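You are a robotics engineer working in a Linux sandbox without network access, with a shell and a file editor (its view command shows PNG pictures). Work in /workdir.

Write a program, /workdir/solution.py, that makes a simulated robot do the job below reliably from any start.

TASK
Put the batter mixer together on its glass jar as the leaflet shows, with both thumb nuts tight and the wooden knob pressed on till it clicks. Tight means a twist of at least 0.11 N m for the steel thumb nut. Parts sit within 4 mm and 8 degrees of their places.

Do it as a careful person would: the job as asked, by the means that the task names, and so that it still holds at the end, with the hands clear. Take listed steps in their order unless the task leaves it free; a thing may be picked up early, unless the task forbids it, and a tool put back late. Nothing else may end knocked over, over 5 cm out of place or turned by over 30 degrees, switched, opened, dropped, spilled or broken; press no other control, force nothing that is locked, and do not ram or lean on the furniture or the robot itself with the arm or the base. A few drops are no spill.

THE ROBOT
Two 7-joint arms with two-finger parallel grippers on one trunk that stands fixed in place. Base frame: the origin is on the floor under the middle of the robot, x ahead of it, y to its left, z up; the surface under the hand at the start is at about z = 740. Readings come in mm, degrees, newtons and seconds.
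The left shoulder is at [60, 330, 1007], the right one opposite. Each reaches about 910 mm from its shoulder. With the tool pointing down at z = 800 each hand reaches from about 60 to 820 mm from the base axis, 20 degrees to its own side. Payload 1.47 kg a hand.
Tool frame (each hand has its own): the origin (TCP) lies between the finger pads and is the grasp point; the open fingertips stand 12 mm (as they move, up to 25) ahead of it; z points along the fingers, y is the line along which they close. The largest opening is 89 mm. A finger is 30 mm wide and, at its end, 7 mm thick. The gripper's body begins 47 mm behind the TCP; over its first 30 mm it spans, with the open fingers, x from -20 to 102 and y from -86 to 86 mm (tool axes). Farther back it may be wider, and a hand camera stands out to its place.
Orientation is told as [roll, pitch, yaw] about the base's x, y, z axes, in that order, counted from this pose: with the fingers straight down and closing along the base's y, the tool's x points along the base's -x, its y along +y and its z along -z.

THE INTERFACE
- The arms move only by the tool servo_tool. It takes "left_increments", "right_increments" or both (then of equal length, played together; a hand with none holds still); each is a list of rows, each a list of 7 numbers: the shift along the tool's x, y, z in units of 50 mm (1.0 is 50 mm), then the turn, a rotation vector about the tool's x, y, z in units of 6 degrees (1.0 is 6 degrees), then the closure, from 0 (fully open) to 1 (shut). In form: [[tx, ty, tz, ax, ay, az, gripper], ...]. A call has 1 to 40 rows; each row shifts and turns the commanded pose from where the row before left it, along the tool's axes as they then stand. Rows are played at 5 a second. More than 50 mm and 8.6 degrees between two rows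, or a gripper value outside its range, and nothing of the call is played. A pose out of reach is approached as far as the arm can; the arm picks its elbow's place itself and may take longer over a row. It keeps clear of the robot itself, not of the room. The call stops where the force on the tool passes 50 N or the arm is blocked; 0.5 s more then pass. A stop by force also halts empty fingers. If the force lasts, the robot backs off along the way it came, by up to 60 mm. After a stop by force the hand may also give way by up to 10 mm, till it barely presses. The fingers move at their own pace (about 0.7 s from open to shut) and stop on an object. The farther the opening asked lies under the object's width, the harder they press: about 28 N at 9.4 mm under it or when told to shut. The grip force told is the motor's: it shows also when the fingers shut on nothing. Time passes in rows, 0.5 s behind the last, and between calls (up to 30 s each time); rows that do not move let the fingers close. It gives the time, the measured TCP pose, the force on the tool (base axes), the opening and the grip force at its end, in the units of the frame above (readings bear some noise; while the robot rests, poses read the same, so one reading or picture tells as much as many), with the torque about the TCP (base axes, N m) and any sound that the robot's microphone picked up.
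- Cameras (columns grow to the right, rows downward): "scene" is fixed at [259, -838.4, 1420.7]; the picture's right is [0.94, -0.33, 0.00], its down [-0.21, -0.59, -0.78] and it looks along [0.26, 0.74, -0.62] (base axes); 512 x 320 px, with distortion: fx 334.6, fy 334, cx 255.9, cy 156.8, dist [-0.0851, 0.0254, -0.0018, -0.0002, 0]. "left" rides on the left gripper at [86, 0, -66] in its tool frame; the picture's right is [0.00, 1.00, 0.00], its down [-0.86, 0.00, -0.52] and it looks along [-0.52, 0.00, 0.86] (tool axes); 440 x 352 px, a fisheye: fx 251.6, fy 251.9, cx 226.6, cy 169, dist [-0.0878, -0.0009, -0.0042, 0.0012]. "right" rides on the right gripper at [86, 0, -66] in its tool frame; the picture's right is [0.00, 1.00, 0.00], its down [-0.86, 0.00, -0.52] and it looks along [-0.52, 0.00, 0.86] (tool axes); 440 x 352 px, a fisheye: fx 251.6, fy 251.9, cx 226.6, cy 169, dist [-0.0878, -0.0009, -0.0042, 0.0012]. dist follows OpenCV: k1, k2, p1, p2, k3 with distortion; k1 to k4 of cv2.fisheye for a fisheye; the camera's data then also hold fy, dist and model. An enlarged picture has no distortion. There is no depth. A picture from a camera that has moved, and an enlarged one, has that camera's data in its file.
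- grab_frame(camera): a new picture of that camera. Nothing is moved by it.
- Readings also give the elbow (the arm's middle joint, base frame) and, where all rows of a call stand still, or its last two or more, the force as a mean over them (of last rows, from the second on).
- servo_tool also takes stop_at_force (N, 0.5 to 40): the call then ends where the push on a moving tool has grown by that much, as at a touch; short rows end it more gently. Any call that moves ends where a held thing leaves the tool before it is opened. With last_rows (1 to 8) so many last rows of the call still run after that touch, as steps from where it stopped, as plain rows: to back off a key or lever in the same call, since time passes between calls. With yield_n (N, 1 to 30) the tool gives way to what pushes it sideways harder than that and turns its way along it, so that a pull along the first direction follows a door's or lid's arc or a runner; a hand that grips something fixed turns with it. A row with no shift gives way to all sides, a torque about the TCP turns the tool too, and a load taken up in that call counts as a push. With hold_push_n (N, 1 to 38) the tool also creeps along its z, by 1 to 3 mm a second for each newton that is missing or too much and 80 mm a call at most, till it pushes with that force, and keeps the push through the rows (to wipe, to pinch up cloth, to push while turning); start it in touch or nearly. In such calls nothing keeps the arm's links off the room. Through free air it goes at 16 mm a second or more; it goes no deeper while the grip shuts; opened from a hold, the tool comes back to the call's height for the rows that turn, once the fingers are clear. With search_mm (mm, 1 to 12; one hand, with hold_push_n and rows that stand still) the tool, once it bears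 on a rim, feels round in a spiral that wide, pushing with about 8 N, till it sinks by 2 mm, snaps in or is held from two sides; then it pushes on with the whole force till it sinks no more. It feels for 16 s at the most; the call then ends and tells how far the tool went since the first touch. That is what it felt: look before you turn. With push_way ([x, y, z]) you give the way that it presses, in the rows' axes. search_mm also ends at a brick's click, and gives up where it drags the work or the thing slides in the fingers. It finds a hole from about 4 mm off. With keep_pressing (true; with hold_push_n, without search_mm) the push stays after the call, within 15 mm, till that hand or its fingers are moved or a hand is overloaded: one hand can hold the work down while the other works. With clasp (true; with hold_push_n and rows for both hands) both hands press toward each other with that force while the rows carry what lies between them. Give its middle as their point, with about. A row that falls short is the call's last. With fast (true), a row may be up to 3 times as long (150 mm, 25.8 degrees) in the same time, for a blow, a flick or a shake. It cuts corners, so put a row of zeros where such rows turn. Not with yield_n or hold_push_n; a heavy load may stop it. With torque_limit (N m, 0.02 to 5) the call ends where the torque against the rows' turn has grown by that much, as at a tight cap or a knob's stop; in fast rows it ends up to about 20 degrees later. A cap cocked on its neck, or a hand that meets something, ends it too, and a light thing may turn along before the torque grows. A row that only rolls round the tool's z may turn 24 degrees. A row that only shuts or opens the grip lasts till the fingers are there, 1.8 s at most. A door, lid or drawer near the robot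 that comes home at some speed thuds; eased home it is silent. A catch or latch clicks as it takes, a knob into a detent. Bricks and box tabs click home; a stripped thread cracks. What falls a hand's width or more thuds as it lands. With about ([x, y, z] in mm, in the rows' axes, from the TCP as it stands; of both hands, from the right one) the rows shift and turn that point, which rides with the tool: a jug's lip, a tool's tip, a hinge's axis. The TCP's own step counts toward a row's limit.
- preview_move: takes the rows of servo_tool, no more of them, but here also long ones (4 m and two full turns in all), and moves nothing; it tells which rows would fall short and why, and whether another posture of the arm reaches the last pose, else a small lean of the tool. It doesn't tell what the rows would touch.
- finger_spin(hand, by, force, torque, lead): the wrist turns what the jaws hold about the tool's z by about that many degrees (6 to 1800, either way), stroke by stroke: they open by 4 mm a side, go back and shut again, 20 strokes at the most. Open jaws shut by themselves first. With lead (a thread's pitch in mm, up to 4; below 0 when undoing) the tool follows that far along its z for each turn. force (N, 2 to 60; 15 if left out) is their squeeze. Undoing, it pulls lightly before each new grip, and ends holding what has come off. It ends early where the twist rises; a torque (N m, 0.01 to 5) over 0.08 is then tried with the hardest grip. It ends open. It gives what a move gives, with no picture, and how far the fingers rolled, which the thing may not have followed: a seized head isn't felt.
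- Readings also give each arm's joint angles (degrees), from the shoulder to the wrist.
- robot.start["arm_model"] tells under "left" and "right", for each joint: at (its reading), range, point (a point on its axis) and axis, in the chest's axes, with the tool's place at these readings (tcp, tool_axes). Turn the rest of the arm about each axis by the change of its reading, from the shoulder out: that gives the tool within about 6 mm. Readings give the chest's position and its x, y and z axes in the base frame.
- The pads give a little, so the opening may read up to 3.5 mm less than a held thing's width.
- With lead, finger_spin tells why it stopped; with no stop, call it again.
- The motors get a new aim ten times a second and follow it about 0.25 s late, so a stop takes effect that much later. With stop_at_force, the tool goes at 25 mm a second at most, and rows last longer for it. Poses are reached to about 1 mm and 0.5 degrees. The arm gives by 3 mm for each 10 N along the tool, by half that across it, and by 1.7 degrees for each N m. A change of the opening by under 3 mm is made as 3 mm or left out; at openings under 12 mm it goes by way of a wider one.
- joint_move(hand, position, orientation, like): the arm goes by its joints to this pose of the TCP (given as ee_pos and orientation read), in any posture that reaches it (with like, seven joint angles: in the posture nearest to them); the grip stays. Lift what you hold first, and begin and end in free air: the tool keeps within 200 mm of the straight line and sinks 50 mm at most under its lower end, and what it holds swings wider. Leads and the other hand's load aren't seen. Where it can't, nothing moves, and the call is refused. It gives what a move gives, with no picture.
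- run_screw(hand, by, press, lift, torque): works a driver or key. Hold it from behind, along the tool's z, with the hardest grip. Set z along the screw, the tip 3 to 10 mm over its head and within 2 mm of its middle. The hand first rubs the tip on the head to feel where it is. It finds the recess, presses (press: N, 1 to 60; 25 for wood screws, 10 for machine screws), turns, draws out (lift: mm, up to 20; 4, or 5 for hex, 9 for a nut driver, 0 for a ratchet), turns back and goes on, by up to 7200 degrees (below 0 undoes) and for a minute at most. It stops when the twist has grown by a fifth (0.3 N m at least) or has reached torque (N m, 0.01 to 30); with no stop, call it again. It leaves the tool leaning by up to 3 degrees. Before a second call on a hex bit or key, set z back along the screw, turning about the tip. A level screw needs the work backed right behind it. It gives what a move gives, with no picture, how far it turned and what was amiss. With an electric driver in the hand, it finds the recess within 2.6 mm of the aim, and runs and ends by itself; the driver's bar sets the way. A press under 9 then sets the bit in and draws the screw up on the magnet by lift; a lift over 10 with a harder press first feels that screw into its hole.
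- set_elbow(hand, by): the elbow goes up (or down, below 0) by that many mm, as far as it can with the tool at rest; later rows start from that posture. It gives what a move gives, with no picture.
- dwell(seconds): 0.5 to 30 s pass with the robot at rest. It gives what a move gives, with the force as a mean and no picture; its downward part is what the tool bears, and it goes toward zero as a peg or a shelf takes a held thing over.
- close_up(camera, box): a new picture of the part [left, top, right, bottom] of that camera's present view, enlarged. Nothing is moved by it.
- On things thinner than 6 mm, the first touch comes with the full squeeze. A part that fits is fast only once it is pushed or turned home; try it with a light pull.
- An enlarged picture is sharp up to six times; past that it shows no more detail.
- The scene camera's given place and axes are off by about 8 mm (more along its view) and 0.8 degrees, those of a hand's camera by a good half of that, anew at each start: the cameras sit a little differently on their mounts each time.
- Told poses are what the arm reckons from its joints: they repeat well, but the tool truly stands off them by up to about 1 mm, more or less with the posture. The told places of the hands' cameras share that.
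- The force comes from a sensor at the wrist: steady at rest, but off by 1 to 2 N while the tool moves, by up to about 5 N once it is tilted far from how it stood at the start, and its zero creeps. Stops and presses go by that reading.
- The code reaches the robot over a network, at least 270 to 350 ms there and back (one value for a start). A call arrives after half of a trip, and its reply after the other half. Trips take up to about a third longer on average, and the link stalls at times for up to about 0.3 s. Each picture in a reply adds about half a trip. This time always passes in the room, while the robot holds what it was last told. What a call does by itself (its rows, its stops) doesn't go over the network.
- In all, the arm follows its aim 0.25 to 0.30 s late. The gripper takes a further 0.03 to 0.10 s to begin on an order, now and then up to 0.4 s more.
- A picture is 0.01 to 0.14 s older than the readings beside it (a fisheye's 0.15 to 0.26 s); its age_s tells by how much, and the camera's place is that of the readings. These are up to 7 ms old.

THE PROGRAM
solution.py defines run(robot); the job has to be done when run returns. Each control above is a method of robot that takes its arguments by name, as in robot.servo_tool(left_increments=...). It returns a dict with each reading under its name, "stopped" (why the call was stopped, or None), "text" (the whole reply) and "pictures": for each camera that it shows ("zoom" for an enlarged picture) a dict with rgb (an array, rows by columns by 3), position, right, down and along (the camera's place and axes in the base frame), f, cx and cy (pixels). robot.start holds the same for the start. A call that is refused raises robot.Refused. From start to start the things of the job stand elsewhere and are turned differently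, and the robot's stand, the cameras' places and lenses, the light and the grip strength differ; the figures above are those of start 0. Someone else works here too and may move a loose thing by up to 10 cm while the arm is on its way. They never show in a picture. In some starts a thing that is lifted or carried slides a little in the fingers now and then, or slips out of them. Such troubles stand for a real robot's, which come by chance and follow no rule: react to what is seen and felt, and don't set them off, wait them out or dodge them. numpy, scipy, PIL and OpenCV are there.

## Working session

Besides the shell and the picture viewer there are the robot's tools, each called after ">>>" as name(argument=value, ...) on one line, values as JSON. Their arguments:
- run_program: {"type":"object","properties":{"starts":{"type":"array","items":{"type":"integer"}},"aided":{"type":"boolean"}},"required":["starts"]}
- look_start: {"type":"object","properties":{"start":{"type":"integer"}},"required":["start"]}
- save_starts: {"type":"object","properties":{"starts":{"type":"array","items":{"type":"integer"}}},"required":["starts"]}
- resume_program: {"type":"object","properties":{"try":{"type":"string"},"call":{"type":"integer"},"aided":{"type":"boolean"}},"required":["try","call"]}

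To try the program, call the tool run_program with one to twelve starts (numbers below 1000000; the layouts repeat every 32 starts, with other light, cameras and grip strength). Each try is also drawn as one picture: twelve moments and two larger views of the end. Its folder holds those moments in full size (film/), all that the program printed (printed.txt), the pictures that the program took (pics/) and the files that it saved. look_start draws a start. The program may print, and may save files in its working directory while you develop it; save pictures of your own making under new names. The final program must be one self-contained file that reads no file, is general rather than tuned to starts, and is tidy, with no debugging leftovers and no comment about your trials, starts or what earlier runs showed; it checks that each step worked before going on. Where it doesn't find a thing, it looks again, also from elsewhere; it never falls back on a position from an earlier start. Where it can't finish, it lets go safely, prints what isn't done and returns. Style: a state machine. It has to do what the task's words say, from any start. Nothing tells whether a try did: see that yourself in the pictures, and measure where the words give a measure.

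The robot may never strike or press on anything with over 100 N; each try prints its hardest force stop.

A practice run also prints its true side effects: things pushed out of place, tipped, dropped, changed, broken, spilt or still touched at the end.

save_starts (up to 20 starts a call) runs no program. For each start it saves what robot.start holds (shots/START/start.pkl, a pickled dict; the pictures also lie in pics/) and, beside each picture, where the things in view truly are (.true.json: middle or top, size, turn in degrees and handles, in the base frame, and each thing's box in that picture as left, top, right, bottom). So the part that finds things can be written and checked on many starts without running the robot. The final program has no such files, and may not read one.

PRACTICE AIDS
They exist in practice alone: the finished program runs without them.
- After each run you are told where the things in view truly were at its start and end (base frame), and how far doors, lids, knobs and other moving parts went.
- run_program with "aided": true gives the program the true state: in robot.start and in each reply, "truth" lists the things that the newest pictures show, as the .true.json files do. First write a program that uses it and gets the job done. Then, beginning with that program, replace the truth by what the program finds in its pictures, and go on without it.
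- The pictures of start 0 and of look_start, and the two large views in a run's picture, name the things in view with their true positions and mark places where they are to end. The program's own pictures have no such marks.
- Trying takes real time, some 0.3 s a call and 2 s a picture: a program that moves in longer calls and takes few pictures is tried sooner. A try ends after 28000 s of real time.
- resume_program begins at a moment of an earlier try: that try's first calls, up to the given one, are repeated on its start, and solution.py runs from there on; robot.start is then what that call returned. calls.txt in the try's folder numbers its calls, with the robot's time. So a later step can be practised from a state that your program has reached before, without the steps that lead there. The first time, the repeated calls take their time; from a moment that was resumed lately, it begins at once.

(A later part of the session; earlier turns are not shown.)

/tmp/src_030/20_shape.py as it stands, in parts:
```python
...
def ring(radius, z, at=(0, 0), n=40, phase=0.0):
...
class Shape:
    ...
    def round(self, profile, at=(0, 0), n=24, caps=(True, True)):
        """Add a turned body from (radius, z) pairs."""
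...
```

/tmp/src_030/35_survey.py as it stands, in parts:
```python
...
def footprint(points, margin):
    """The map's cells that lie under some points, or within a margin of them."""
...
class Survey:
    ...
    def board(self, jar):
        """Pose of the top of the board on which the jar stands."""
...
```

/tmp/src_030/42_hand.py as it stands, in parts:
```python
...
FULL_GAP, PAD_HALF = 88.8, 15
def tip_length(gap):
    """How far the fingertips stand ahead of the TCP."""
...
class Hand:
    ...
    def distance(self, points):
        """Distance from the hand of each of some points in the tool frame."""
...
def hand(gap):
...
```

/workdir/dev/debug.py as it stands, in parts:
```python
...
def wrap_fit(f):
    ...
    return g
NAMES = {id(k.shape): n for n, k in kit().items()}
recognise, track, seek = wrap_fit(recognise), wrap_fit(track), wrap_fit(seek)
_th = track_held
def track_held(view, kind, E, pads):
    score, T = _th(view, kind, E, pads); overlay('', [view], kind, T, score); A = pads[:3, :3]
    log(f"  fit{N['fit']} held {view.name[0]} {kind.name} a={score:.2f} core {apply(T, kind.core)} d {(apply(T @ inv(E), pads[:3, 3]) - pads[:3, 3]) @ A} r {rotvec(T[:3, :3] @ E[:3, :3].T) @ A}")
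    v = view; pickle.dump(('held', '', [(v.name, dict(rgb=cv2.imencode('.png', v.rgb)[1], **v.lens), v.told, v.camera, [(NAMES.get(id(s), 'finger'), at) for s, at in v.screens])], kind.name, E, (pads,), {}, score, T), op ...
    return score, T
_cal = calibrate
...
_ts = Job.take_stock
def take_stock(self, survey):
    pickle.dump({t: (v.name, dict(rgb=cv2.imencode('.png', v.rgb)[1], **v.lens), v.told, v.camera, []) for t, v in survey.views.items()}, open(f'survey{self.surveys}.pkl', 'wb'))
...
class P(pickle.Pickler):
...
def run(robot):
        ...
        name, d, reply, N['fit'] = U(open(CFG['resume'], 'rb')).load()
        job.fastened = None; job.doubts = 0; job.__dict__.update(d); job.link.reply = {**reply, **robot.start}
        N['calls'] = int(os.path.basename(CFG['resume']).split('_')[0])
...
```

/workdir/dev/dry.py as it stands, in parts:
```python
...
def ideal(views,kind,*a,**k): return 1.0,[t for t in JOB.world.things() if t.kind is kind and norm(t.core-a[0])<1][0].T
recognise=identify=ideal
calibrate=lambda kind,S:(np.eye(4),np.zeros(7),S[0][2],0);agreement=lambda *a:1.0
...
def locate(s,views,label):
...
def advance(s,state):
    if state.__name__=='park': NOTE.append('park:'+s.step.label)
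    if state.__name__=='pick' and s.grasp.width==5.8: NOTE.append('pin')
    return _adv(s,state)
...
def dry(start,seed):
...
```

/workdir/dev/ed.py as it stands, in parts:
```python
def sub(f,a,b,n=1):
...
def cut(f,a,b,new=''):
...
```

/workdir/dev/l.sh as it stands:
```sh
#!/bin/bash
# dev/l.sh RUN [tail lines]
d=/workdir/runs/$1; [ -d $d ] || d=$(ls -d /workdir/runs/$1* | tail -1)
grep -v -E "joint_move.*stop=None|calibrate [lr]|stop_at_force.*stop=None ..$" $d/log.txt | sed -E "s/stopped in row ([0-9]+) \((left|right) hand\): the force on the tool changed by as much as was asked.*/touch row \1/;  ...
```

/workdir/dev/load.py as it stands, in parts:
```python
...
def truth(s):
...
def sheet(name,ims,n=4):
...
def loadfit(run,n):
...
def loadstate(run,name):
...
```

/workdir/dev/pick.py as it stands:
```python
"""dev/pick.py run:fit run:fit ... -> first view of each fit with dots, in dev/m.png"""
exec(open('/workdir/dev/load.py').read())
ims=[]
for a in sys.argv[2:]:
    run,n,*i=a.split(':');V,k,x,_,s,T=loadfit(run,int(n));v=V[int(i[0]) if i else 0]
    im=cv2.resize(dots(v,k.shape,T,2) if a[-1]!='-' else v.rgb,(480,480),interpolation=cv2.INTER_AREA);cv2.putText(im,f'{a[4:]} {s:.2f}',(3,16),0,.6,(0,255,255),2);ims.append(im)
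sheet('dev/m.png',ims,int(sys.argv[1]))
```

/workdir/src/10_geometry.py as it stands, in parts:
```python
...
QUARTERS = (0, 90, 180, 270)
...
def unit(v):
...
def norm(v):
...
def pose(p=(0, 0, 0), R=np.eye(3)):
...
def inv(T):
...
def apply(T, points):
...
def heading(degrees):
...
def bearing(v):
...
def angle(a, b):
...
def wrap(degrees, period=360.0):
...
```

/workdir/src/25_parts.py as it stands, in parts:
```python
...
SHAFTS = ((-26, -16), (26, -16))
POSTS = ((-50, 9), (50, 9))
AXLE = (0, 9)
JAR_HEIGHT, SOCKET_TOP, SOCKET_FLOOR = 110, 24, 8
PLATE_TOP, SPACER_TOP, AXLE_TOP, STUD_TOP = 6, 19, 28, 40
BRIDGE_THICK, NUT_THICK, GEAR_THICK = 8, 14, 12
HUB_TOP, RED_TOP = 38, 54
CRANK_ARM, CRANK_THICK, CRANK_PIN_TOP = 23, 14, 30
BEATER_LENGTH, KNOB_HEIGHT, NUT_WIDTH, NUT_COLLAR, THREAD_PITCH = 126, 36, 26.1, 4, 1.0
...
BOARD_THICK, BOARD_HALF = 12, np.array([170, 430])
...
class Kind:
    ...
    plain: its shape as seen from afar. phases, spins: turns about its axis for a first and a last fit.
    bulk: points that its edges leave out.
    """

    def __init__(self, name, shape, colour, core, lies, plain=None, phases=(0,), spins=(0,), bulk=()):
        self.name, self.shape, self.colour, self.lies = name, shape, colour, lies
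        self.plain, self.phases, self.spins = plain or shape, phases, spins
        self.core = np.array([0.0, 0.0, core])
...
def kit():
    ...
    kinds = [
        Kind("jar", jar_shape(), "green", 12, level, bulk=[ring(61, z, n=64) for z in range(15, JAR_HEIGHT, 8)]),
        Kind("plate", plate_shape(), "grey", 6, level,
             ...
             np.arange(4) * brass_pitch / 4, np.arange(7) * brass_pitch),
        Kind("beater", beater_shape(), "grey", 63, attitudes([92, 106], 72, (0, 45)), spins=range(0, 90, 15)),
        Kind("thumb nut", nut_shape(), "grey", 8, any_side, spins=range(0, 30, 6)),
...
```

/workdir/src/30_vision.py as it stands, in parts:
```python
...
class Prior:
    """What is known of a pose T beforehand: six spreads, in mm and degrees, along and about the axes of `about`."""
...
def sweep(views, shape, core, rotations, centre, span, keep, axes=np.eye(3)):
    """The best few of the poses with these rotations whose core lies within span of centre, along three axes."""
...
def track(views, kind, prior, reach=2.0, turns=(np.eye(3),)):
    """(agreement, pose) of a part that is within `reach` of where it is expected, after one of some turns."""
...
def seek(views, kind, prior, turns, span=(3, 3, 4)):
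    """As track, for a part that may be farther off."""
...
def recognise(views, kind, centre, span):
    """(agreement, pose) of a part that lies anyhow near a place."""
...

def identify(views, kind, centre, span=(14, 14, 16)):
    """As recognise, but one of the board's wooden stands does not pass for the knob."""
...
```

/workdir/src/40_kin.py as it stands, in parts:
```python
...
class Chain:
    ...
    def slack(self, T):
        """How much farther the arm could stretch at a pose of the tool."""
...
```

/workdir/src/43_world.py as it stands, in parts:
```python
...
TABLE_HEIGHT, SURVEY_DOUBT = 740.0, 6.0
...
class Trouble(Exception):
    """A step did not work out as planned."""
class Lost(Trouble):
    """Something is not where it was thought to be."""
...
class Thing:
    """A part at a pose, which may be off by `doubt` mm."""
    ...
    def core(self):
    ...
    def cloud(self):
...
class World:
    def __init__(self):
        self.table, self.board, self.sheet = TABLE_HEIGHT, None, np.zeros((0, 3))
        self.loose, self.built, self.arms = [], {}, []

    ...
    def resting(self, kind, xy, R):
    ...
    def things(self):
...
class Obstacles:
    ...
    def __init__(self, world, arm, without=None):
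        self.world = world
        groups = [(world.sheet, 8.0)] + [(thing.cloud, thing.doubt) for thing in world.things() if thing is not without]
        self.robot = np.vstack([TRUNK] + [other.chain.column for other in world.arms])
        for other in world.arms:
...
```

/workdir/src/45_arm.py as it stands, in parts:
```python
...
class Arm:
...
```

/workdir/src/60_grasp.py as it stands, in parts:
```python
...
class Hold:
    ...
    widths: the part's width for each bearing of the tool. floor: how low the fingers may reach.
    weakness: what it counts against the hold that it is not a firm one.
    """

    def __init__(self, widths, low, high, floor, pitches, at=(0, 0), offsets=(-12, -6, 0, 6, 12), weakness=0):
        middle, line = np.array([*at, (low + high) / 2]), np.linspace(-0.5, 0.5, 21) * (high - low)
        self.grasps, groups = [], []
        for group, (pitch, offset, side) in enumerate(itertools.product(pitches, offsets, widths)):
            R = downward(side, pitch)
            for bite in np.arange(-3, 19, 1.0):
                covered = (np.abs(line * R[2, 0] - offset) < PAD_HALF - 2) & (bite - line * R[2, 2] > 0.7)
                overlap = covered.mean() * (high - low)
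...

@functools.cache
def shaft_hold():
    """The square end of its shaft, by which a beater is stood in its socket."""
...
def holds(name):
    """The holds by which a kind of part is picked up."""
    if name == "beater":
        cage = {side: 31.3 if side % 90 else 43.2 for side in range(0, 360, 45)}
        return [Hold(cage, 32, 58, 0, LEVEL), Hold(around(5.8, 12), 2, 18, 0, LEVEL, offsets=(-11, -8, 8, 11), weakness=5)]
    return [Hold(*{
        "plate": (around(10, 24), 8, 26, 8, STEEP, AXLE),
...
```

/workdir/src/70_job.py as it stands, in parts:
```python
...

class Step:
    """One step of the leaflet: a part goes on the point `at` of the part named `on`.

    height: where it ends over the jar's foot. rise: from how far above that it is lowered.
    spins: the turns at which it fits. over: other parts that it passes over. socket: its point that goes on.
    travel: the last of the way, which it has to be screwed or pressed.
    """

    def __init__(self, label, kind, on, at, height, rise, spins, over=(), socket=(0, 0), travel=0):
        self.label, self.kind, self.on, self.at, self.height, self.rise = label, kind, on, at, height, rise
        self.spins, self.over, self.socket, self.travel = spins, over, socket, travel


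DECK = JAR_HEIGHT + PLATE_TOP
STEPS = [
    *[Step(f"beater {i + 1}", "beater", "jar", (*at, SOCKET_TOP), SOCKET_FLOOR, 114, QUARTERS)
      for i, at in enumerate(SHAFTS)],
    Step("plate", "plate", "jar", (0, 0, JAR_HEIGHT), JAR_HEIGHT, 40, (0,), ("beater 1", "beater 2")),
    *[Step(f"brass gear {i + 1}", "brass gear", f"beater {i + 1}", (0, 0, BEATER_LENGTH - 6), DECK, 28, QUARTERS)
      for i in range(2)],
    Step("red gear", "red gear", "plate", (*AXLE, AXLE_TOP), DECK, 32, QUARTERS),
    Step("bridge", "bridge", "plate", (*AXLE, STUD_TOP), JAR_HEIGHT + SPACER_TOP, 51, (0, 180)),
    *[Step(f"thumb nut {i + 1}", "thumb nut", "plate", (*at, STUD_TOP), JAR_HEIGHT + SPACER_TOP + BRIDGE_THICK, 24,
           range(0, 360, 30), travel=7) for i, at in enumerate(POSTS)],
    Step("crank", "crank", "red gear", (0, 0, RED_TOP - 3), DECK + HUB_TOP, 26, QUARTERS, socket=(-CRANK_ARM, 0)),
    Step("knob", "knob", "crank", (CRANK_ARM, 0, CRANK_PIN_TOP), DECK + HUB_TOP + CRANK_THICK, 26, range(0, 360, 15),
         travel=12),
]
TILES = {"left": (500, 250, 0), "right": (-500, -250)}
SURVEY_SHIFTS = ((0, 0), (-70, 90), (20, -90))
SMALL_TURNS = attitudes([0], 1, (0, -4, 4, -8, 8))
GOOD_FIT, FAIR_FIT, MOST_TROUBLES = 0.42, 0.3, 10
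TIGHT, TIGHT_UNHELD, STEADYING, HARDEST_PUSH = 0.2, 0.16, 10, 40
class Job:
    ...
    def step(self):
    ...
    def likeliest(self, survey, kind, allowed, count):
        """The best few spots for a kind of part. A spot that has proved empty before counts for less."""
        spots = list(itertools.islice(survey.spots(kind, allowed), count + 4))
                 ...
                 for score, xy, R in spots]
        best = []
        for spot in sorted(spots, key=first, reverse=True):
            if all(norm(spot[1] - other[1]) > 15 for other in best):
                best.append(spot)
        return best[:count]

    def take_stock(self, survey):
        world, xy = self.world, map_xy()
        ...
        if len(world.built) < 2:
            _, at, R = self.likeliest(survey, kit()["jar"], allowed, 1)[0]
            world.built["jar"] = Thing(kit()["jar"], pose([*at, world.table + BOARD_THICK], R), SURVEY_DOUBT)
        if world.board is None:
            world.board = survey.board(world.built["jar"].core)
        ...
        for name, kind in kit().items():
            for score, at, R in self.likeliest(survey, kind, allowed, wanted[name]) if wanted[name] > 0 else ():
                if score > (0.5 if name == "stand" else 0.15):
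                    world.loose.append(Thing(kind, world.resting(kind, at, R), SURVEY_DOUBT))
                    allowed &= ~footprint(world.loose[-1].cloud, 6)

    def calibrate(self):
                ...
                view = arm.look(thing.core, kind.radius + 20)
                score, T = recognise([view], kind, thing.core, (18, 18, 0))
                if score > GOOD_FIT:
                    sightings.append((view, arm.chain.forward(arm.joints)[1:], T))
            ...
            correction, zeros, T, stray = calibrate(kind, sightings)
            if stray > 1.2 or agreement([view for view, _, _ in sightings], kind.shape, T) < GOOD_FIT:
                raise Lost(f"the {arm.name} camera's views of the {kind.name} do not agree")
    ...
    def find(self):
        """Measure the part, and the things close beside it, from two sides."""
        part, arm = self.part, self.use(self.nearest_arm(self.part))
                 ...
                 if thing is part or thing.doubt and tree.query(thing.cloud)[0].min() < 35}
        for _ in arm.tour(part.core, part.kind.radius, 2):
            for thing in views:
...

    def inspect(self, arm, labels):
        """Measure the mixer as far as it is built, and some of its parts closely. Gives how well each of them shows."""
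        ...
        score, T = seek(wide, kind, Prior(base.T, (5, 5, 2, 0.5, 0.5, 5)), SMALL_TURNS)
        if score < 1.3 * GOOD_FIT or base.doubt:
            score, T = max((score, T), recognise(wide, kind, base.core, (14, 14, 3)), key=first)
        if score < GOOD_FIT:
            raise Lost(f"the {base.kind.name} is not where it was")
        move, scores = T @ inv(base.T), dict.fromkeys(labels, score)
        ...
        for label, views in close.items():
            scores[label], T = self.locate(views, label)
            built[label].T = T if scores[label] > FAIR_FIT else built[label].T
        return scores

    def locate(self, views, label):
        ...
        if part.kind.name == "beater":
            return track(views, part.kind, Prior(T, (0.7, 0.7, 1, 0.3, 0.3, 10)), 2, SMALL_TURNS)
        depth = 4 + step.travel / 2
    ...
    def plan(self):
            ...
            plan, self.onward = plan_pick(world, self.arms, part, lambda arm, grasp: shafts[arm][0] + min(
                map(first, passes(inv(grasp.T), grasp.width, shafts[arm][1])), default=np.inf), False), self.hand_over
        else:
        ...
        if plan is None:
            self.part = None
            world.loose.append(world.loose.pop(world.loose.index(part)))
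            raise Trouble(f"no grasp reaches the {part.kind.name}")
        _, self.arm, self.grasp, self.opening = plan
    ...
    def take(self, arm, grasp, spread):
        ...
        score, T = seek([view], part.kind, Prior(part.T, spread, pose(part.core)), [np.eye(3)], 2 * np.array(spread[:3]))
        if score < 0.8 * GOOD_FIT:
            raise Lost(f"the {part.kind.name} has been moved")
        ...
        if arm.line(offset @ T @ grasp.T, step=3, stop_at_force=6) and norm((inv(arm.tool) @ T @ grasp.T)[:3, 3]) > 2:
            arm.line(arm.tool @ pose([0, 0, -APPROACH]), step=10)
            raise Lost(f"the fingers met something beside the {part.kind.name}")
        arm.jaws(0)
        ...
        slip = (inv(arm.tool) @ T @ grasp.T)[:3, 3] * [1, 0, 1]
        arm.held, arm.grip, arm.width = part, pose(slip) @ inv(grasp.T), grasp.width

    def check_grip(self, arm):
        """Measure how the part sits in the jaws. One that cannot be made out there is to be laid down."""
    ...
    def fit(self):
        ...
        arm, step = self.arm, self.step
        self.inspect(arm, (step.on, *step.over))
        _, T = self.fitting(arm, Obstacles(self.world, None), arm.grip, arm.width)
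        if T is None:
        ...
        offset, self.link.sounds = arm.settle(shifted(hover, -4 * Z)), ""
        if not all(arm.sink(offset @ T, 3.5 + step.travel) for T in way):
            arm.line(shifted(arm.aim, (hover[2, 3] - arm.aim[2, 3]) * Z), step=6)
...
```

```bash
cd /workdir; python3 - <<'E'
exec(open('dev/load.py').read())
print([t for t in truth(16) if 'beater' in t['name']])
for s in range(32):
    tr=truth(s);jar=np.array([t for t in tr if 'jar' in t['name']][0]['centre'])
    print(s,'jar',jar[:2].round(),[ (tuple((np.array(t['centre'])-[*jar[:2],0]).round().astype(int).tolist()),round(t['tilt']),round(t['yaw'])) for t in tr if 'beater' in t['name']])
E
```

```text
[{'name': 'wire beater', 'centre': [717.0, 75.0, 760.0], 'size': [45.0, 45.0, 126.0], 'yaw': 178.0, 'tilt': 93, 'foot_top_z': [728.0, 791.0], 'box': [339, 214, 369, 233]}, {'name': 'wire beater', 'centre': [610.0, 260.0, 771.0], 'size': [45.0, 45.0, 126.0], 'yaw': -15.0, 'tilt': 106, 'foot_top_z': [732.0, 811.0], 'box': [399, 179, 428, 202]}]
0 jar [565. -80.] [((35, 192, 771), 106, -89), ((96, 129, 771), 106, -81)]
1 jar [415. 120.] [((171, 343, 756), 90, -147), ((-33, 143, 771), 106, -121)]
2 jar [415.  70.] [((97, 334, 771), 106, 54), ((176, 188, 755), 92, 17)]
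3 jar [415. 120.] [((136, 136, 771), 106, -16), ((29, 125, 771), 106, 128)]
4 jar [565. -80.] [((169, 274, 756), 90, -102), ((106, 120, 773), 91, -169)]
5 jar [515.  20.] [((161, 201, 759), 93, 164), ((152, 276, 767), 94, 98)]
6 jar [515. -30.] [((-132, 42, 771), 106, 163), ((70, 118, 771), 106, -146)]
7 jar [515.  70.] [((24, 260, 771), 106, 28), ((195, 333, 755), 92, 168)]
8 jar [465. -30.] [((-106, 305, 771), 106, -83), ((182, 180, 755), 92, -17)]
9 jar [415.  20.] [((136, 144, 767), 92, 161), ((59, 293, 773), 91, 37)]
10 jar [615.  70.] [((-134, 150, 771), 106, -109), ((35, 258, 771), 106, -132)]
11 jar [615. -30.] [((109, -12, 767), 97, 104), ((143, 270, 767), 94, 87)]
12 jar [615.  20.] [((111, 129, 773), 91, -147), ((3, 233, 771), 106, -40)]
13 jar [565.  20.] [((-167, 65, 767), 92, -27), ((68, 196, 771), 106, -69)]
14 jar [465.  70.] [((120, 95, 771), 106, -40), ((112, 227, 770), 109, 74)]
15 jar [565. -30.] [((74, 355, 771), 106, 153), ((126, 16, 767), 92, 81)]
16 jar [565.  20.] [((152, 55, 760), 93, 178), ((45, 240, 771), 106, -15)]
17 jar [615.  20.] [((101, 107, 771), 106, 25), ((115, 281, 767), 92, -144)]
18 jar [515. -30.] [((4, 285, 771), 106, 70), ((-106, 274, 771), 106, 12)]
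19 jar [565.  20.] [((54, 179, 771), 106, -13), ((41, 361, 771), 106, 171)]
20 jar [415. -80.] [((138, 100, 767), 92, 157), ((81, 292, 773), 91, 14)]
21 jar [465.  20.] [((165, 112, 756), 90, -137), ((86, 319, 771), 106, 71)]
22 jar [465.  20.] [((-117, 114, 771), 106, -16), ((38, 313, 771), 106, -33)]
23 jar [465.  70.] [((169, 147, 756), 90, -156), ((22, 258, 773), 92, 89)]
24 jar [465. 120.] [((-144, 8, 771), 106, 74), ((99, 145, 771), 106, -13)]
25 jar [465. -80.] [((-159, -53, 771), 106, 178), ((53, 188, 767), 92, 133)]
26 jar [515.  70.] [((14, 118, 771), 106, -64), ((63, 345, 771), 106, 52)]
27 jar [565.  70.] [((59, 327, 771), 106, 163), ((118, 255, 767), 92, -53)]
28 jar [515. -30.] [((-145, -70, 771), 106, 156), ((23, 239, 771), 106, -36)]
29 jar [515. -30.] [((122, 4, 767), 92, 37), ((152, 298, 760), 93, 9)]
30 jar [565.  20.] [((76, 85, 767), 92, -66), ((1, 153, 767), 92, -83)]
31 jar [565.  70.] [((156, 72, 760), 93, -20), ((123, 228, 770), 116, 89)]
```

```bash
cd /workdir; cat > /tmp/why.py <<'E'
exec(open('/workdir/dev/load.py').read())
for run,st in [a.split(':') for a in sys.argv[1:]]:
    job=loadstate(run,st);w=job.world;th=job.part
    print('---',run,st,'core',th.core,'axis',th.T[:3,2],'jar',w.built['jar'].core,'board',w.board[:3,3],'leaf',w.sheet[0],w.sheet[47],w.sheet[-1])
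    print('   near',[(t.kind.name,t.core.round(),t.doubt) for t in w.things() if t is not th and norm(t.core-th.core)<160])
    obs=Obstacles(w,None,th);C=collections.Counter()
    shafts={arm: job.shaft_grasp(job.other(arm)) for arm in job.arms}
    for g in holds('beater')[0].usable(th.T,w,False):
        T=th.T@g.T;tag=f"pitch {angle(g.T[:3,2],-Z):.0f} cam {'shaft' if g.T[2,0]>0 else 'pin'} tilt {angle(T[:3,2],-Z):.0f}"
        sl=[a.chain.slack(T) for a in job.arms]
        if max(sl)<LEAST_SLACK: C['reach',round(max(sl),-1)]+=1;continue
        gap=g.width+5
        room=min(obs.from_hand(T@pose([0,0,-b]),gap) for b in (0,22,45))
        if room<.3:
            loc=apply(inv(T),obs.points);d=hand(gap).distance(loc)-obs.doubt;p=obs.points[d.argmin()]
            who='sheet' if d.argmin()<len(w.sheet) else min([t for t in w.things() if t is not th],key=lambda t:np.linalg.norm(t.cloud-p,axis=1).min()).kind.name
            C['room',who,'cam shaft' if g.T[2,0]>0 else 'cam pin']+=1;continue
        if obs.under_hand(T,gap)<1.2: C['under']+=1;continue
        if hand(gap).distance(apply(inv(g.T),th.kind.cloud)).min()<1.5: C['self']+=1;continue
        r=[]
        for a in job.arms:
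            r.append('slack' if a.chain.slack(T)<LEAST_SLACK else 'effort' if a.effort(obs,T)==np.inf else 'approach' if a.posture(T@pose([0,0,-45])) is None else 'shaft' if shafts[a][0]==np.inf else 'pass' if not passes(inv(g.T),g.width,shafts[a][1]) else 'OK')
        C[tuple(r),'cam shaft' if g.T[2,0]>0 else 'cam pin']+=1
    print('   ',dict(C))
E
python3 /tmp/why.py 033_start16:313_plan 033_start15:86_plan 033_start23:146_plan 033_start16:94_plan
```

```text
--- 033_start16 313_plan core [717.03  74.75 759.45] axis [ 0.06  1.   -0.04] jar [564.99  21.22 763.49] board [545.35  22.35 752.  ] leaf [ 794.88 -265.42  737.93] [806.93 154.4  734.87] [941.99 152.45 999.37]
   near [('brass gear', array([664.,  44., 758.]), 0.0), ('stand', array([654., 190., 764.]), 6.0)]
    {}
--- 033_start15 86_plan core [691.07 -14.62 765.81] axis [ 0.99 -0.11 -0.03] jar [568. -23. 764.] board [547.46 -23.59 751.98] leaf [ 811.77 -228.5   739.45] [802.8  191.4  739.58] [ 937.6   194.2  1004.21]
   near [('brass gear', array([604.,  89., 762.]), 6.0), ('jar', array([568., -23., 764.]), 6.0)]
    {('room', 'jar', 'cam pin'): 15, ('reach', np.float64(-40.0)): 4, ('reach', np.float64(-30.0)): 4, ('reach', np.float64(-20.0)): 2, ('reach', np.float64(-110.0)): 2, ('reach', np.float64(-100.0)): 2, ('reach', np.float64(-90.0)): 4, ('reach', np.float64(-80.0)): 2, ('room', 'jar', 'cam shaft'): 15}
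--- 033_start23 146_plan core [634.42 217.19 755.89] axis [-0.4   0.92 -0.  ] jar [466.38  68.62 764.43] board [442.1   66.08 751.98] leaf [ 739.45 -130.5   734.97] [666.33 283.06 739.16] [ 799.58  303.94 1003.76]
   near [('stand', array([553., 235., 765.]), 6.0), ('stand', array([555., 325., 764.]), 0.0)]
    {('room', 'sheet', 'cam pin'): 17, ('room', 'sheet', 'cam shaft'): 17}
--- 033_start16 94_plan core [609.67 260.18 771.24] axis [-0.25 -0.93 -0.28] jar [564.  23. 764.] board [545.35  22.35 752.  ] leaf [ 794.88 -265.42  737.93] [806.93 154.4  734.87] [941.99 152.45 999.37]
   near [('brass gear', array([568., 149., 761.]), 6.0), ('stand', array([655., 275., 764.]), 0.0), ('stand', array([656., 193., 765.]), 6.0)]
    {('room', 'stand', 'cam pin'): 24, (('effort', 'effort'), 'cam pin'): 1, ('room', 'brass gear', 'cam shaft'): 9, ('room', 'stand', 'cam shaft'): 16}
```

```bash
cd /workdir; dev/l.sh 033_start12 900 200 | grep -A14 "brass gear 1: fit" | cut -c1-200 | head -50; dev/l.sh 033_start12 900 200 | grep -E "touch row" | awk '{print $1,$(NF)}' | tr '\n' ' '
```

```text
== #314 t=742 real=1006 brass gear 1: fit
 #317 off right [-1.72 -0.58 -1.5 ] 0.4 at [504.71 86.57 1007.47] [] 
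 #321 off right [1.37 0.5 1.43] 0.3 at [617.04 -8.57 1055.96] [] 
 fit64 inspect r plate a=0.70 core [616.87 21.82 868.48] tilt 0.1 yaw -89.5 d [0.54 -0.05 0.77] r [-0.03 -0.03 -0.08]
 fit65 locate r beater a=0.14 core [599.64 46.7 824.28] tilt 0.1 yaw -85.8 d [-0.23 0.32 -0.06] r [-0.09 -0.05 4.27]
 fit66 held r brass gear a=0.71 core [598.88 42. 903. ] d [-0.12 0.05 -0.07] r [0.02 0.67 0. ]
 #329 right {saf: 5} pos [599.8 41. 913.1] F [-0.2 -0.6 0.6] M [0.08 -0.05 0.01] gap 22.4 stop=touch row 10
 #331 right {saf: 5} pos [599.6 42.1 913. ] F [-0.5 -0.2 0.6] M [0.03 -0.06 0.01] gap 22.4 stop=touch row 6
 #333 right {saf: 5} pos [600.4 42.3 912.9] F [-0.4 -0.3 0.7] M [0.02 -0.07 0. ] gap 22.4 stop=touch row 7
 #335 right {saf: 5} pos [598.9 42.1 913.1] F [-0.6 -0.3 0.7] M [0.04 -0.08 0. ] gap 22.4 stop=touch row 6
 #337 right {saf: 5} pos [598. 41.9 913. ] F [-0.6 -0.1 0.5] M [0.04 -0.07 0.01] gap 22.4 stop=touch row 7
 #339 right {saf: 5} pos [598.9 41.8 913.2] F [-0.4 -0.1 0.2] M [0. -0.06 0. ] gap 22.4 stop=touch row 6
 #341 right {saf: 5} pos [600.2 41.3 913.1] F [-0.6 -0.5 0.3] M [0.06 -0.09 0.01] gap 22.4 stop=touch row 6
 #343 right {saf: 5} pos [600.8 42. 912.9] F [-0.6 -0.1 0.2] M [0. -0.09 0.01] gap 22.4 stop=touch row 7
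 #345 right {saf: 5} pos [599.5 43.5 913.1] F [-0.3 -0.4 0.2] M [0.05 -0.05 0. ] gap 22.4 stop=touch row 6
--
== #358 t=826 real=1168 brass gear 1: fit
 fit67 inspect r plate a=0.74 core [618.17 21.32 868.44] tilt 0.1 yaw -90.1 d [0.51 1.29 -0.04] r [-0.02 -0. -0.58]
 fit68 locate r beater a=0.44 core [600.84 46.62 824.19] tilt 0.1 yaw -90.5 d [-0.48 0. -0.11] r [0.02 -0.1 0.07]
 fit69 held r brass gear a=0.71 core [602.2 46.18 903.73] d [-0.01 -0.01 -0.05] r [0.02 0.43 -0.07]
 #370 off right [-0.07 0.26 1.9 ] 0.2 at [600.49 46.73 893.88] [] 
== #372 t=850 real=1210 brass gear 1: check
 fit70 inspect r plate a=0.72 core [617.47 21.32 868.32] tilt 0.1 yaw -89.7 d [-0. -0.7 -0.12] r [-0. 0.02 0.39]
 fit71 locate r brass gear a=0.78 core [600.16 46.56 873.66] tilt 0.1 yaw 179.4 d [-0.21 0.04 -1.52] r [-0.07 -0.08 -0.46]
== #380 t=860 real=1221 brass gear 2: choose
== #380 t=860 real=1221 brass gear 2: find
 fit72 identify r crank a=0.83 core [480.99 -21.81 761.65] tilt 0.1 yaw -165.0
 fit73 identify r brass gear a=0.80 core [411.59 -47.57 746.34] tilt 0.8 yaw 40.2
== #386 t=869 real=1236 brass gear 2: plan
 plan right cost 6.2 gcost 3.6 tilt 1 side -4 pitch 0 g [-8.67 8.29 26.88] room 19.6 open 11 2.4s
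== #386 t=869 real=1239 brass gear 2: pick
#286 11 #288 6 #290 5 #329 10 #331 6 #333 7 #335 6 #337 7 #339 6 #341 6 #343 7 #345 6 #347 6 #349 7 #351 6 #353 6 #355 6 #357 6 #520 15 #603 14 
```

```bash
cd /workdir; python3 dev/pick.py 4 033_start12:65 033_start12:65:1 033_start12:68 033_start12:68:1; grep -h "locate" runs/033_start*/log.txt | awk '{print $4,$5,$6}' | sed -E 's/ core//; s/(a=[0-9.]+).*/\1/' | sort | awk '{k=$1; v=$NF; a[k]=a[k]" "substr(v,3)} END{for(k in a) print k, a[k]}'
```

```text
red  0.67 0.68 0.73 0.73 0.73 0.75
thumb  0.71 0.72 0.75 0.78 0.78 0.79 0.79 0.80 0.80 0.81 0.83 0.84
knob  0.69 0.70 0.72 0.72 0.73 0.78
crank  0.70 0.77 0.79 0.80 0.82 0.85
bridge  0.78 0.79 0.81
brass  0.73 0.74 0.76 0.76 0.77 0.78
beater  0.11 0.14 0.42 0.43 0.44 0.49 0.49 0.50 0.50 0.51 0.52 0.52 0.52 0.53 0.53 0.53 0.53 0.53 0.55 0.56 0.57 0.58 0.59 0.60 0.61
```

View /workdir/dev/m.png

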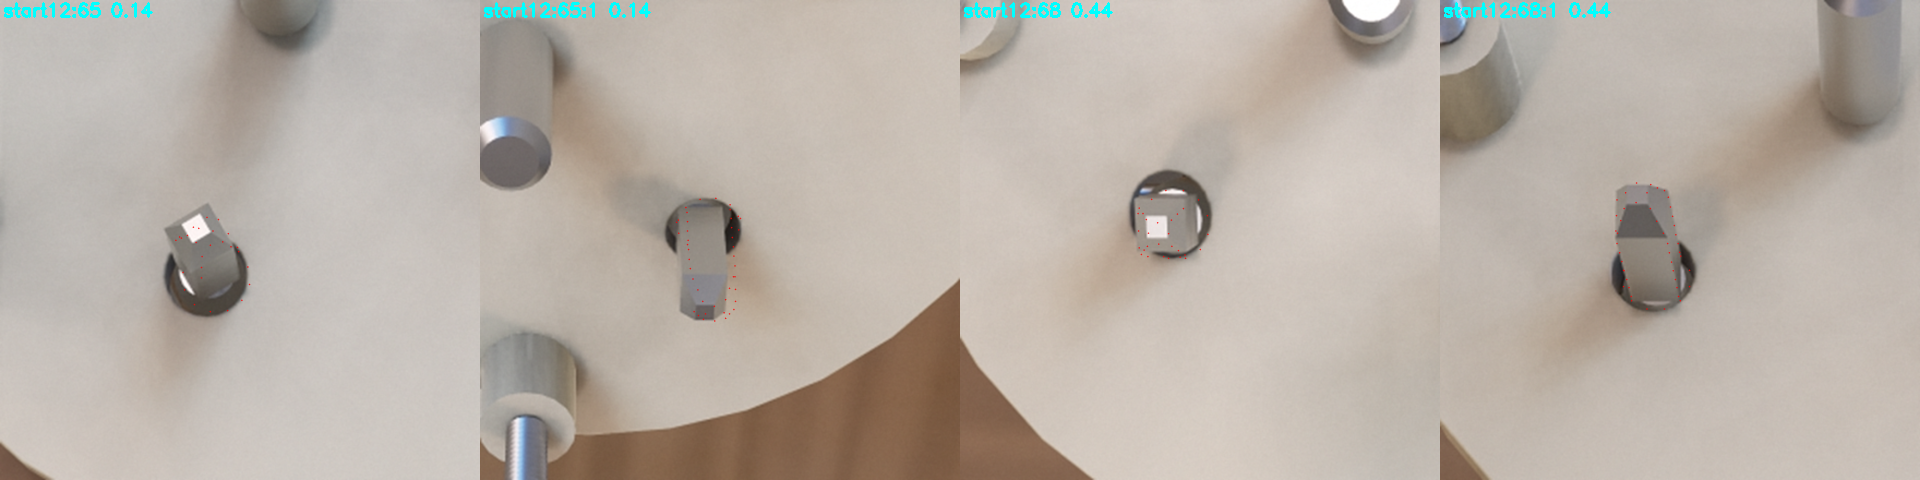

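```bash
cd /workdir; cp -r src /tmp/src_033; grep -H "locate . beater" runs/033_start*/log.txt runs/030_start7/log.txt | grep "d \[" | awk '{print $1,$2,$6}' | sed 's#runs/##; s#/log.txt:##; s/fit//' > /tmp/l.txt; cat > /tmp/t.py <<'E'
exec(open('/workdir/dev/load.py').read())
for l in open('/tmp/l.txt'):
    run,n,_=l.split();V,k,P,a,s,T=loadfit(run,int(n))
    if P.spread[3]>1: continue
    t=time.time();P2=Prior(P.T,(1,1,1,0.3,0.3,10))
    s2,T2=seek(V,k,P2,SMALL_TURNS,(3,3,1))
    print(run,n,'%.2f %.2f'%(s,s2),apply(T2,[0,0,120])-apply(T,[0,0,120]),apply(T2,[0,0,120])-apply(P.T,[0,0,120]),'%.1f'%wrap(bearing(T2[:3,0])-bearing(P.T[:3,0])),'%.1fs'%(time.time()-t))
E
OMP_NUM_THREADS=1 python3 /tmp/t.py
```

```text
033_start12 65 0.14 0.39 [1.28 0.19 0.01] [ 1.68  0.47 -0.05] -1.3 0.3s
033_start12 68 0.44 0.45 [ 0.02  0.02 -0.01] [ 0.01  0.6  -0.13] 0.0 0.4s
033_start12 77 0.11 0.40 [ 1.79  0.29 -0.14] [ 2.28  0.98 -0.07] 5.2 0.4s
033_start13 63 0.43 0.43 [ 0.02  0.05 -0.01] [0.19 0.33 0.28] 0.4 0.3s
033_start13 72 0.42 0.42 [-0.01  0.02  0.01] [-0.42  0.19 -0.27] 0.3 0.4s
033_start15 56 0.49 0.50 [-0.03 -0.02  0.01] [-0.61 -0.4   0.22] 0.4 0.3s
033_start15 64 0.53 0.53 [-0.01  0.   -0.  ] [-0.4  -0.02  0.42] -0.3 0.4s
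030_start7 53 0.43 0.41 [-0.18 -0.36  0.33] [-0.46  0.23  0.42] -0.5 0.4s
030_start7 61 0.40 0.40 [-0.03  0.05 -0.14] [-0.74  0.74 -0.23] -0.1 0.4s
```

```bash
cd /workdir; cat > /tmp/t2.py <<'E'
exec(open('/workdir/dev/load.py').read())
for run,ns in (('033_start20',range(1,11)),('033_start12',range(11,21)),('033_start5',range(11,21))):
    out=[]
    for n in ns:
        V,k,c,a,s,T=loadfit(run,n);t=time.time();ray=unit(c-V[0].eye)
        r=[recognise(V,k,c+d*ray,(18,18,0)) for d in (-10,0,10)]
        b=max(r,key=first)
        out.append('%.2f>%.2f(%d,%.0f)'%(s,b[0],np.argmax([x[0] for x in r]),angle(b[1][:3,2],Z)))
    print(run,k.name,' '.join(out),'%.1fs'%(time.time()-t))
E
OMP_NUM_THREADS=1 python3 /tmp/t2.py
```

```text
033_start20 plate 0.47>0.76(0,0) 0.29>0.71(0,0) 0.28>0.80(0,0) 0.42>0.75(0,0) 0.28>0.71(0,0) 0.28>0.45(0,0) 0.30>0.77(0,0) 0.57>0.81(0,0) 0.18>0.73(0,0) 0.38>0.73(0,0) 1.2s
033_start12 bridge 0.57>0.86(0,1) 0.57>0.66(0,14) 0.56>0.56(1,13) 0.59>0.89(0,0) 0.50>0.56(0,14) 0.59>0.84(0,3) 0.46>0.91(0,1) 0.78>0.89(0,1) 0.62>0.78(0,6) 0.54>0.87(0,1) 0.7s
033_start5 bridge 0.55>0.84(0,1) 0.57>0.63(0,14) 0.48>0.56(0,13) 0.64>0.84(0,0) 0.47>0.58(0,14) 0.54>0.62(0,15) 0.42>0.89(0,1) 0.43>0.80(0,1) 0.53>0.60(0,14) 0.59>0.76(0,2) 0.9s
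```

```bash
cd /workdir; cat dev/ed.py; cat > /tmp/e.py <<'E'
exec(open('/workdir/dev/ed.py').read())
sub('vision','''def identify(views''','''def recognise_level(view, kind, centre):
    """As recognise, for a part that lies level, seen by a camera whose distance from it is not known well."""
    places = [centre + depth * unit(centre - view.eye) for depth in range(-21, 15, 7)]
    starts = [T for place in places for T in sweep([view], kind.shape, kind.core, kind.lies, place, (18, 18, 0), 2)]
    return max((track([view], kind, Prior(T, (20, 20, 20, 0.4, 0.4, 20)), 3) for T in starts), key=first)


def identify(views''')
E
python3 /tmp/e.py; cat > /tmp/t2.py <<'E'
exec(open('/workdir/dev/load.py').read())
for run,ns in (('033_start20',range(1,11)),('033_start12',range(11,21)),('033_start5',range(11,21))):
    out=[]
    for n in ns:
        V,k,c,a,s,T=loadfit(run,n);t=time.time()
        b=recognise_level(V[0],k,c)
        out.append('%.2f>%.2f(%.0f,%.1f)'%(s,b[0],(apply(b[1],k.core)-c)@unit(c-V[0].eye),angle(b[1][:3,2],Z)))
    print(run,k.name,' '.join(out),'%.1fs'%(time.time()-t))
E
OMP_NUM_THREADS=1 python3 /tmp/t2.py
```

```text
def sub(f,a,b,n=1):
    f=F(f);s=open(f).read(); assert a in s,(f,a); open(f,'w').write(s.replace(a,b,n))
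def cut(f,a,b,new=''):
    f=F(f);s=open(f).read(); i=s.index(a); j=s.index(b,i) if b else len(s); open(f,'w').write(s[:i]+new+s[j:])
def F(f):
    import glob
    return f if '/' in f else glob.glob(f'/workdir/src/*{f}.py')[0]
033_start20 plate 0.47>0.76(-10,0.3) 0.29>0.71(-15,0.2) 0.28>0.80(-12,0.1) 0.42>0.75(-9,0.2) 0.28>0.62(-12,0.2) 0.28>0.71(-16,0.2) 0.30>0.77(-11,0.3) 0.57>0.77(-12,0.1) 0.18>0.71(-14,0.1) 0.38>0.73(-14,0.2) 1.5s
033_start12 bridge 0.57>0.86(-17,0.5) 0.57>0.85(-18,0.4) 0.56>0.85(-14,0.3) 0.59>0.89(-17,0.2) 0.50>0.83(-18,0.5) 0.59>0.81(-13,0.7) 0.46>0.91(-17,0.5) 0.78>0.89(-15,0.3) 0.62>0.71(-18,0.4) 0.54>0.87(-19,0.4) 0.8s
033_start5 bridge 0.55>0.84(-20,0.3) 0.57>0.80(-22,0.5) 0.48>0.83(-20,0.1) 0.64>0.84(-22,0.1) 0.47>0.78(-20,0.4) 0.54>0.75(-18,0.7) 0.42>0.89(-22,0.0) 0.43>0.80(-22,0.3) 0.53>0.84(-22,0.3) 0.59>0.86(-23,0.4) 0.9s
```

```bash
cd /workdir; cat > /tmp/e.py <<'E'
exec(open('/workdir/dev/ed.py').read())
sub('vision','range(-21, 15, 7)','range(-28, 15, 7)')
# per-kind threshold
sub('parts','''    bulk: points that its edges leave out.
''','''    bulk: points that its edges leave out. clear: the agreement with a picture from which it counts as seen.
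''')
sub('parts','spins=(0,), bulk=()):','spins=(0,), bulk=(), clear=0.42):')
sub('parts','self.plain, self.phases, self.spins = plain or shape, phases, spins','self.plain, self.phases, self.spins, self.clear = plain or shape, phases, spins, clear')
sub('parts','spins=range(0, 90, 15)),','spins=range(0, 90, 15), clear=0.34),')
sub('job','GOOD_FIT, FAIR_FIT, MOST_TROUBLES = 0.42, 0.3, 10','FAIR_FIT, MOST_TROUBLES = 0.3, 10')
sub('job','''                score, T = recognise([view], kind, thing.core, (18, 18, 0))
                if score > GOOD_FIT:''','''                score, T = recognise_level(view, kind, thing.core)
                if score > 1.3 * kind.clear:''')
sub('job','kind.shape, T) < GOOD_FIT:','kind.shape, T) < kind.clear:')
sub('job','if score < 1.3 * GOOD_FIT or base.doubt:','if score < 1.3 * kind.clear or base.doubt:')
sub('job','''        if score < GOOD_FIT:
            raise Lost(f"the {base''','''        if score < kind.clear:
            raise Lost(f"the {base''')
sub('job','if score < 0.8 * GOOD_FIT:','if score < 0.8 * part.kind.clear:')
sub('job','''            if score < GOOD_FIT:
                raise Trouble("the thumb''','''            if score < nut.kind.clear:
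                raise Trouble("the thumb''')
cut('job','''        for _ in arm.tour(part.core, part.kind.radius, 2):''','''    def inspect''','''        for count, _ in enumerate(arm.tour(part.core, part.kind.radius, 4)):
            for thing in views:
                views[thing].append(arm.look(thing.core, thing.kind.radius + 18))
            if count % 2:
                fits = {thing: identify(views[thing][-2:], thing.kind, thing.core) for thing in views}
                seen = [thing for thing in views if fits[thing][0] > thing.kind.clear]
                for thing in seen:
                    self.measured(thing, fits[thing][1])
                if part in seen:
                    return self.plan
        self.refute(part)

''')
sub('job','"""Measure the part, and the things close beside it, from two sides."""','"""Measure the part, and the things close beside it, from two sides; if it does not show, from two others."""')
# stock
cut('job','''        best = []
        for spot in sorted(spots''','''    def take_stock''','''        best = []
        for score, xy, R in sorted(spots, key=first, reverse=True):
            if all(cdist([xy], other.cloud[:, :2]).min() > 8 for _, other in best):
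                best.append((score, Thing(kind, self.world.resting(kind, xy, R), SURVEY_DOUBT)))
        return best[:count]

''')
sub('job','''"""The best few spots for a kind of part. A spot''','''"""(score, thing) for the best few spots for a kind of part. A spot''')
sub('job','''            _, at, R = self.likeliest(survey, kit()["jar"], allowed, 1)[0]
            world.built["jar"] = Thing(kit()["jar"], pose([*at, world.table + BOARD_THICK], R), SURVEY_DOUBT)
''','''            world.built["jar"] = self.likeliest(survey, kit()["jar"], allowed, 1)[0][1]
''')
sub('parts','bulk=[ring(61, z, n=64) for z in range(15, JAR_HEIGHT, 8)]','bulk=[ring(61, z, n=64) for z in range(0, JAR_HEIGHT, 8)]')
sub('job','''            for score, at, R in self.likeliest(survey, kind, allowed, wanted[name]) if wanted[name] > 0 else ():
                if score > (0.5 if name == "stand" else 0.15):
                    world.loose.append(Thing(kind, world.resting(kind, at, R), SURVEY_DOUBT))
                    allowed &= ~footprint(world.loose[-1].cloud, 6)''','''            for score, thing in self.likeliest(survey, kind, allowed, wanted[name]) if wanted[name] > 0 else ():
                if score > (0.5 if name == "stand" else 0.15):
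                    world.loose.append(thing)
                    allowed &= ~footprint(thing.cloud, 6)''')
# shaft fit
sub('job','''            scores[label], T = self.locate(views, label)
            built[label].T = T if scores[label] > FAIR_FIT else built[label].T
''','''            scores[label], built[label].T = self.locate(views, label)
''')
sub('job','return track(views, part.kind, Prior(T, (0.7, 0.7, 1, 0.3, 0.3, 10)), 2, SMALL_TURNS)','return seek(views, part.kind, Prior(T, (1, 1, 1, 0.3, 0.3, 10)), SMALL_TURNS, (3, 3, 1))')
sub('job','''        self.inspect(arm, (step.on, *step.over))
''','''        if min(self.inspect(arm, (step.on, *step.over)).values()) < FAIR_FIT and self.troubles < 3:
            raise Trouble(f"the place of the {step.kind} does not show well")
''')
# near
cut('job','class Step:','TILES =','''class Step:
    """One step of the leaflet: a part goes on the point `at` of the part named `on`.

    height: where it ends over the jar's foot. rise: from how far above that it is lowered.
    near: how close to its end it has to sink. spins: the turns at which it fits.
    over: other parts that it passes over. socket: its point that goes on.
    travel: the last of the way, which it has to be screwed or pressed.
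    """

    def __init__(self, label, kind, on, at, height, rise, near, spins, over=(), socket=(0, 0), travel=0):
        self.label, self.kind, self.on, self.at, self.height, self.rise = label, kind, on, at, height, rise
        self.near, self.spins, self.over, self.socket, self.travel = near, spins, over, socket, travel


DECK = JAR_HEIGHT + PLATE_TOP
STEPS = [
    *[Step(f"beater {i + 1}", "beater", "jar", (*at, SOCKET_TOP), SOCKET_FLOOR, 114, 8, QUARTERS)
      for i, at in enumerate(SHAFTS)],
    Step("plate", "plate", "jar", (0, 0, JAR_HEIGHT), JAR_HEIGHT, 40, 4, (0,), ("beater 1", "beater 2")),
    *[Step(f"brass gear {i + 1}", "brass gear", f"beater {i + 1}", (0, 0, BEATER_LENGTH - 6), DECK, 28, 6, QUARTERS)
      for i in range(2)],
    Step("red gear", "red gear", "plate", (*AXLE, AXLE_TOP), DECK, 32, 6, QUARTERS),
    Step("bridge", "bridge", "plate", (*AXLE, STUD_TOP), JAR_HEIGHT + SPACER_TOP, 51, 6, (0, 180)),
    *[Step(f"thumb nut {i + 1}", "thumb nut", "plate", (*at, STUD_TOP), JAR_HEIGHT + SPACER_TOP + BRIDGE_THICK, 24, 10.5,
           range(0, 360, 30), travel=7) for i, at in enumerate(POSTS)],
    Step("crank", "crank", "red gear", (0, 0, RED_TOP - 3), DECK + HUB_TOP, 26, 6, QUARTERS, socket=(-CRANK_ARM, 0)),
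    Step("knob", "knob", "crank", (CRANK_ARM, 0, CRANK_PIN_TOP), DECK + HUB_TOP + CRANK_THICK, 26, 10, range(0, 360, 15),
         travel=7),
]
''')
sub('job','arm.sink(offset @ T, 3.5 + step.travel)','arm.sink(offset @ T, step.near)')
# holds
sub('grasp','''    weakness: what it counts against the hold that it is not a firm one.
''','''    proud: how far before the axis the pads meet it. deepest: how far past that the fingertips may reach.
    weakness: what it counts against the hold that it is not a firm one.
''')
sub('grasp','''at=(0, 0), offsets=(-12, -6, 0, 6, 12), weakness=0):
        middle, line = np.array([*at, (low + high) / 2]), np.linspace(-0.5, 0.5, 21) * (high - low)
''','''at=(0, 0), offsets=(-12, -6, 0, 6, 12),
                 proud=0, deepest=18, weakness=0):
        line = np.linspace(-0.5, 0.5, 21) * (high - low)
''')
sub('grasp','''            for bite in np.arange(-3, 19, 1.0):
''','''            middle = [*at, (low + high) / 2] - proud * np.sign(pitch) * heading(side)
            for bite in range(-3, deepest + 1):
''')
cut('grasp','''        cage = {side''','''    return [Hold(*{''','''        return [Hold(around(43.2, 4), 32, 58, 0, LEVEL),
                Hold(around(31.3, 4, 45), 32, 58, 0, LEVEL, proud=14.2),
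                Hold(around(31.3, 4, 45), 32, 58, 0, LEVEL, proud=14.2, deepest=9),
                Hold(around(2.7, 4), 32, 58, 0, (-105, -90, -75, 75, 90, 105), offsets=(-6, 0, 6),
                     proud=20.1, deepest=9, weakness=FIN),
                Hold(around(8.8, 12), 85, 107, np.inf, LEVEL, offsets=(0,), weakness=5)]
''')
sub('grasp','FIN','1.5')
sub('grasp','''    """The holds by which a kind of part is picked up."""
''','''    """The holds by which a kind of part is picked up.

    A beater is taken across its cage, by the upper two wires or by one; by its shaft only to lay it elsewhere.
    """
''')
sub('job','''shafts[arm][1])), default=np.inf), False)''','''shafts[arm][1])), default=np.inf), True)''')
# bumps
sub('world','''self.table, self.board, self.sheet = TABLE_HEIGHT, None, np.zeros((0, 3))
        self.loose, self.built, self.arms = [], {}, []''','''self.table, self.board, self.sheet = TABLE_HEIGHT, None, np.zeros((0, 3))
        self.loose, self.built, self.arms, self.bumps = [], {}, [], []''')
sub('world','''        groups = [(world.sheet, 8.0)] + [(thing.cloud, thing.doubt) for thing in world.things() if thing is not without]
''','''        groups = [(world.sheet, 8.0)] + [(points, 1.0) for points in world.bumps]
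        groups += [(thing.cloud, thing.doubt) for thing in world.things() if thing is not without]
''')
sub('hand','''@functools.cache
def finger_shape():''','''def fingertips(gap):
    """Points on the end faces of the fingers."""
    return [[x, side * (gap / 2 + y), tip_length(gap)] for x in range(-PAD_HALF, PAD_HALF + 1, 5)
            for side in (-1, 1) for y in (0, 7)]


@functools.cache
def finger_shape():''')
sub('job','''            arm.line(arm.tool @ pose([0, 0, -APPROACH]), step=10)
            raise Lost(f"the fingers met''','''            self.world.bumps.append(apply(arm.tool, fingertips(arm.gap)))
            arm.line(arm.tool @ pose([0, 0, -APPROACH]), step=10)
            raise Trouble(f"the fingers met''')
sub('job','''        arm.held, arm.grip, arm.width = part, pose(slip) @ inv(grasp.T), grasp.width
''','''        arm.held, arm.grip, arm.width = part, pose(slip) @ inv(grasp.T), grasp.width
        self.world.bumps.clear()
''')
sub('job','''            self.part = None
            world.loose.append''','''            self.part = None
            world.bumps.clear()
            world.loose.append''')
sub('/workdir/dev/debug.py',"recognise, track, seek = wrap_fit(recognise), wrap_fit(track), wrap_fit(seek)","""recognise, track, seek = wrap_fit(recognise), wrap_fit(track), wrap_fit(seek)
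_rl = recognise_level
def recognise_level(view, kind, c):
    global track
    keep, track = track, _track
    try: return wrap_fit(lambda V, k, c: _rl(V[0], k, c))([view], kind, c)
    finally: track = keep""")
sub('/workdir/dev/debug.py',"NAMES = {","_track = track\nNAMES = {")
sub('/workdir/dev/debug.py',"job.fastened = None; job.doubts = 0; job.__dict__.update(d);","job.fastened = None; job.doubts = 0; job.__dict__.update(d); job.world.__dict__.setdefault('bumps', []);")
sub('/workdir/dev/load.py',"    for a in job.arms:","    job.world.__dict__.setdefault('bumps',[])\n    for a in job.arms:")
sub('/workdir/dev/dry.py',"recognise=identify=ideal","recognise=identify=recognise_level=ideal")
sub('/workdir/dev/dry.py',"s.grasp.width==5.8: NOTE.append('pin')","s.grasp.width in (2.7,8.8): NOTE.append(s.grasp.width)")
E
python3 /tmp/e.py; grep -n GOOD_FIT src/*.py; cat > /tmp/pl.py <<'E'
exec(open('/workdir/dev/load.py').read())
for run,st in [a.split(':') for a in sys.argv[1:]]:
    job=loadstate(run,st);t=time.time()
    try:
        job.plan();T=job.part.T@job.grasp.T
        print(run,st,job.arm.name,job.onward.__name__,'w',job.grasp.width,'cost %.1f'%job.grasp.cost,'tilt %.0f'%angle(T[:3,2],-Z),'g',job.grasp.T[:3,3],'cam',job.grasp.T[2,0].round(2),'room %.1f'%Obstacles(job.world,None,job.part).from_hand(T,job.opening),'%.1fs'%(time.time()-t))
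    except Trouble as e: print(run,st,e)
E
OMP_NUM_THREADS=1 python3 /tmp/pl.py 033_start16:313_plan 033_start15:86_plan 033_start23:146_plan 033_start16:94_plan 033_start13:151_plan 033_start20:379_plan
```

```text
033_start16 313_plan left hand_over w 2.7 cost 2.6 tilt 24 g [ 0.   35.04 49.  ] cam -0.97 room 7.6 4.5s
033_start15 86_plan left park w 8.8 cost 6.8 tilt 19 g [-10.63  18.4   90.31] cam 0.97 room 8.9 5.0s
033_start23 146_plan left hand_over w 31.3 cost 1.4 tilt 15 g [-19.6   19.6   54.83] cam -0.97 room 0.9 4.7s
033_start16 94_plan left hand_over w 2.7 cost 2.6 tilt 1 g [-35.04   0.    41.  ] cam 0.97 room 23.2 3.4s
033_start13 151_plan left hand_over w 43.2 cost 0.4 tilt 14 g [-7.81  0.   47.42] cam -0.87 room 6.5 4.5s
033_start20 379_plan left hand_over w 43.2 cost 0.0 tilt 1 g [-5.55  0.   45.  ] cam -1.0 room 30.0 3.5s
```

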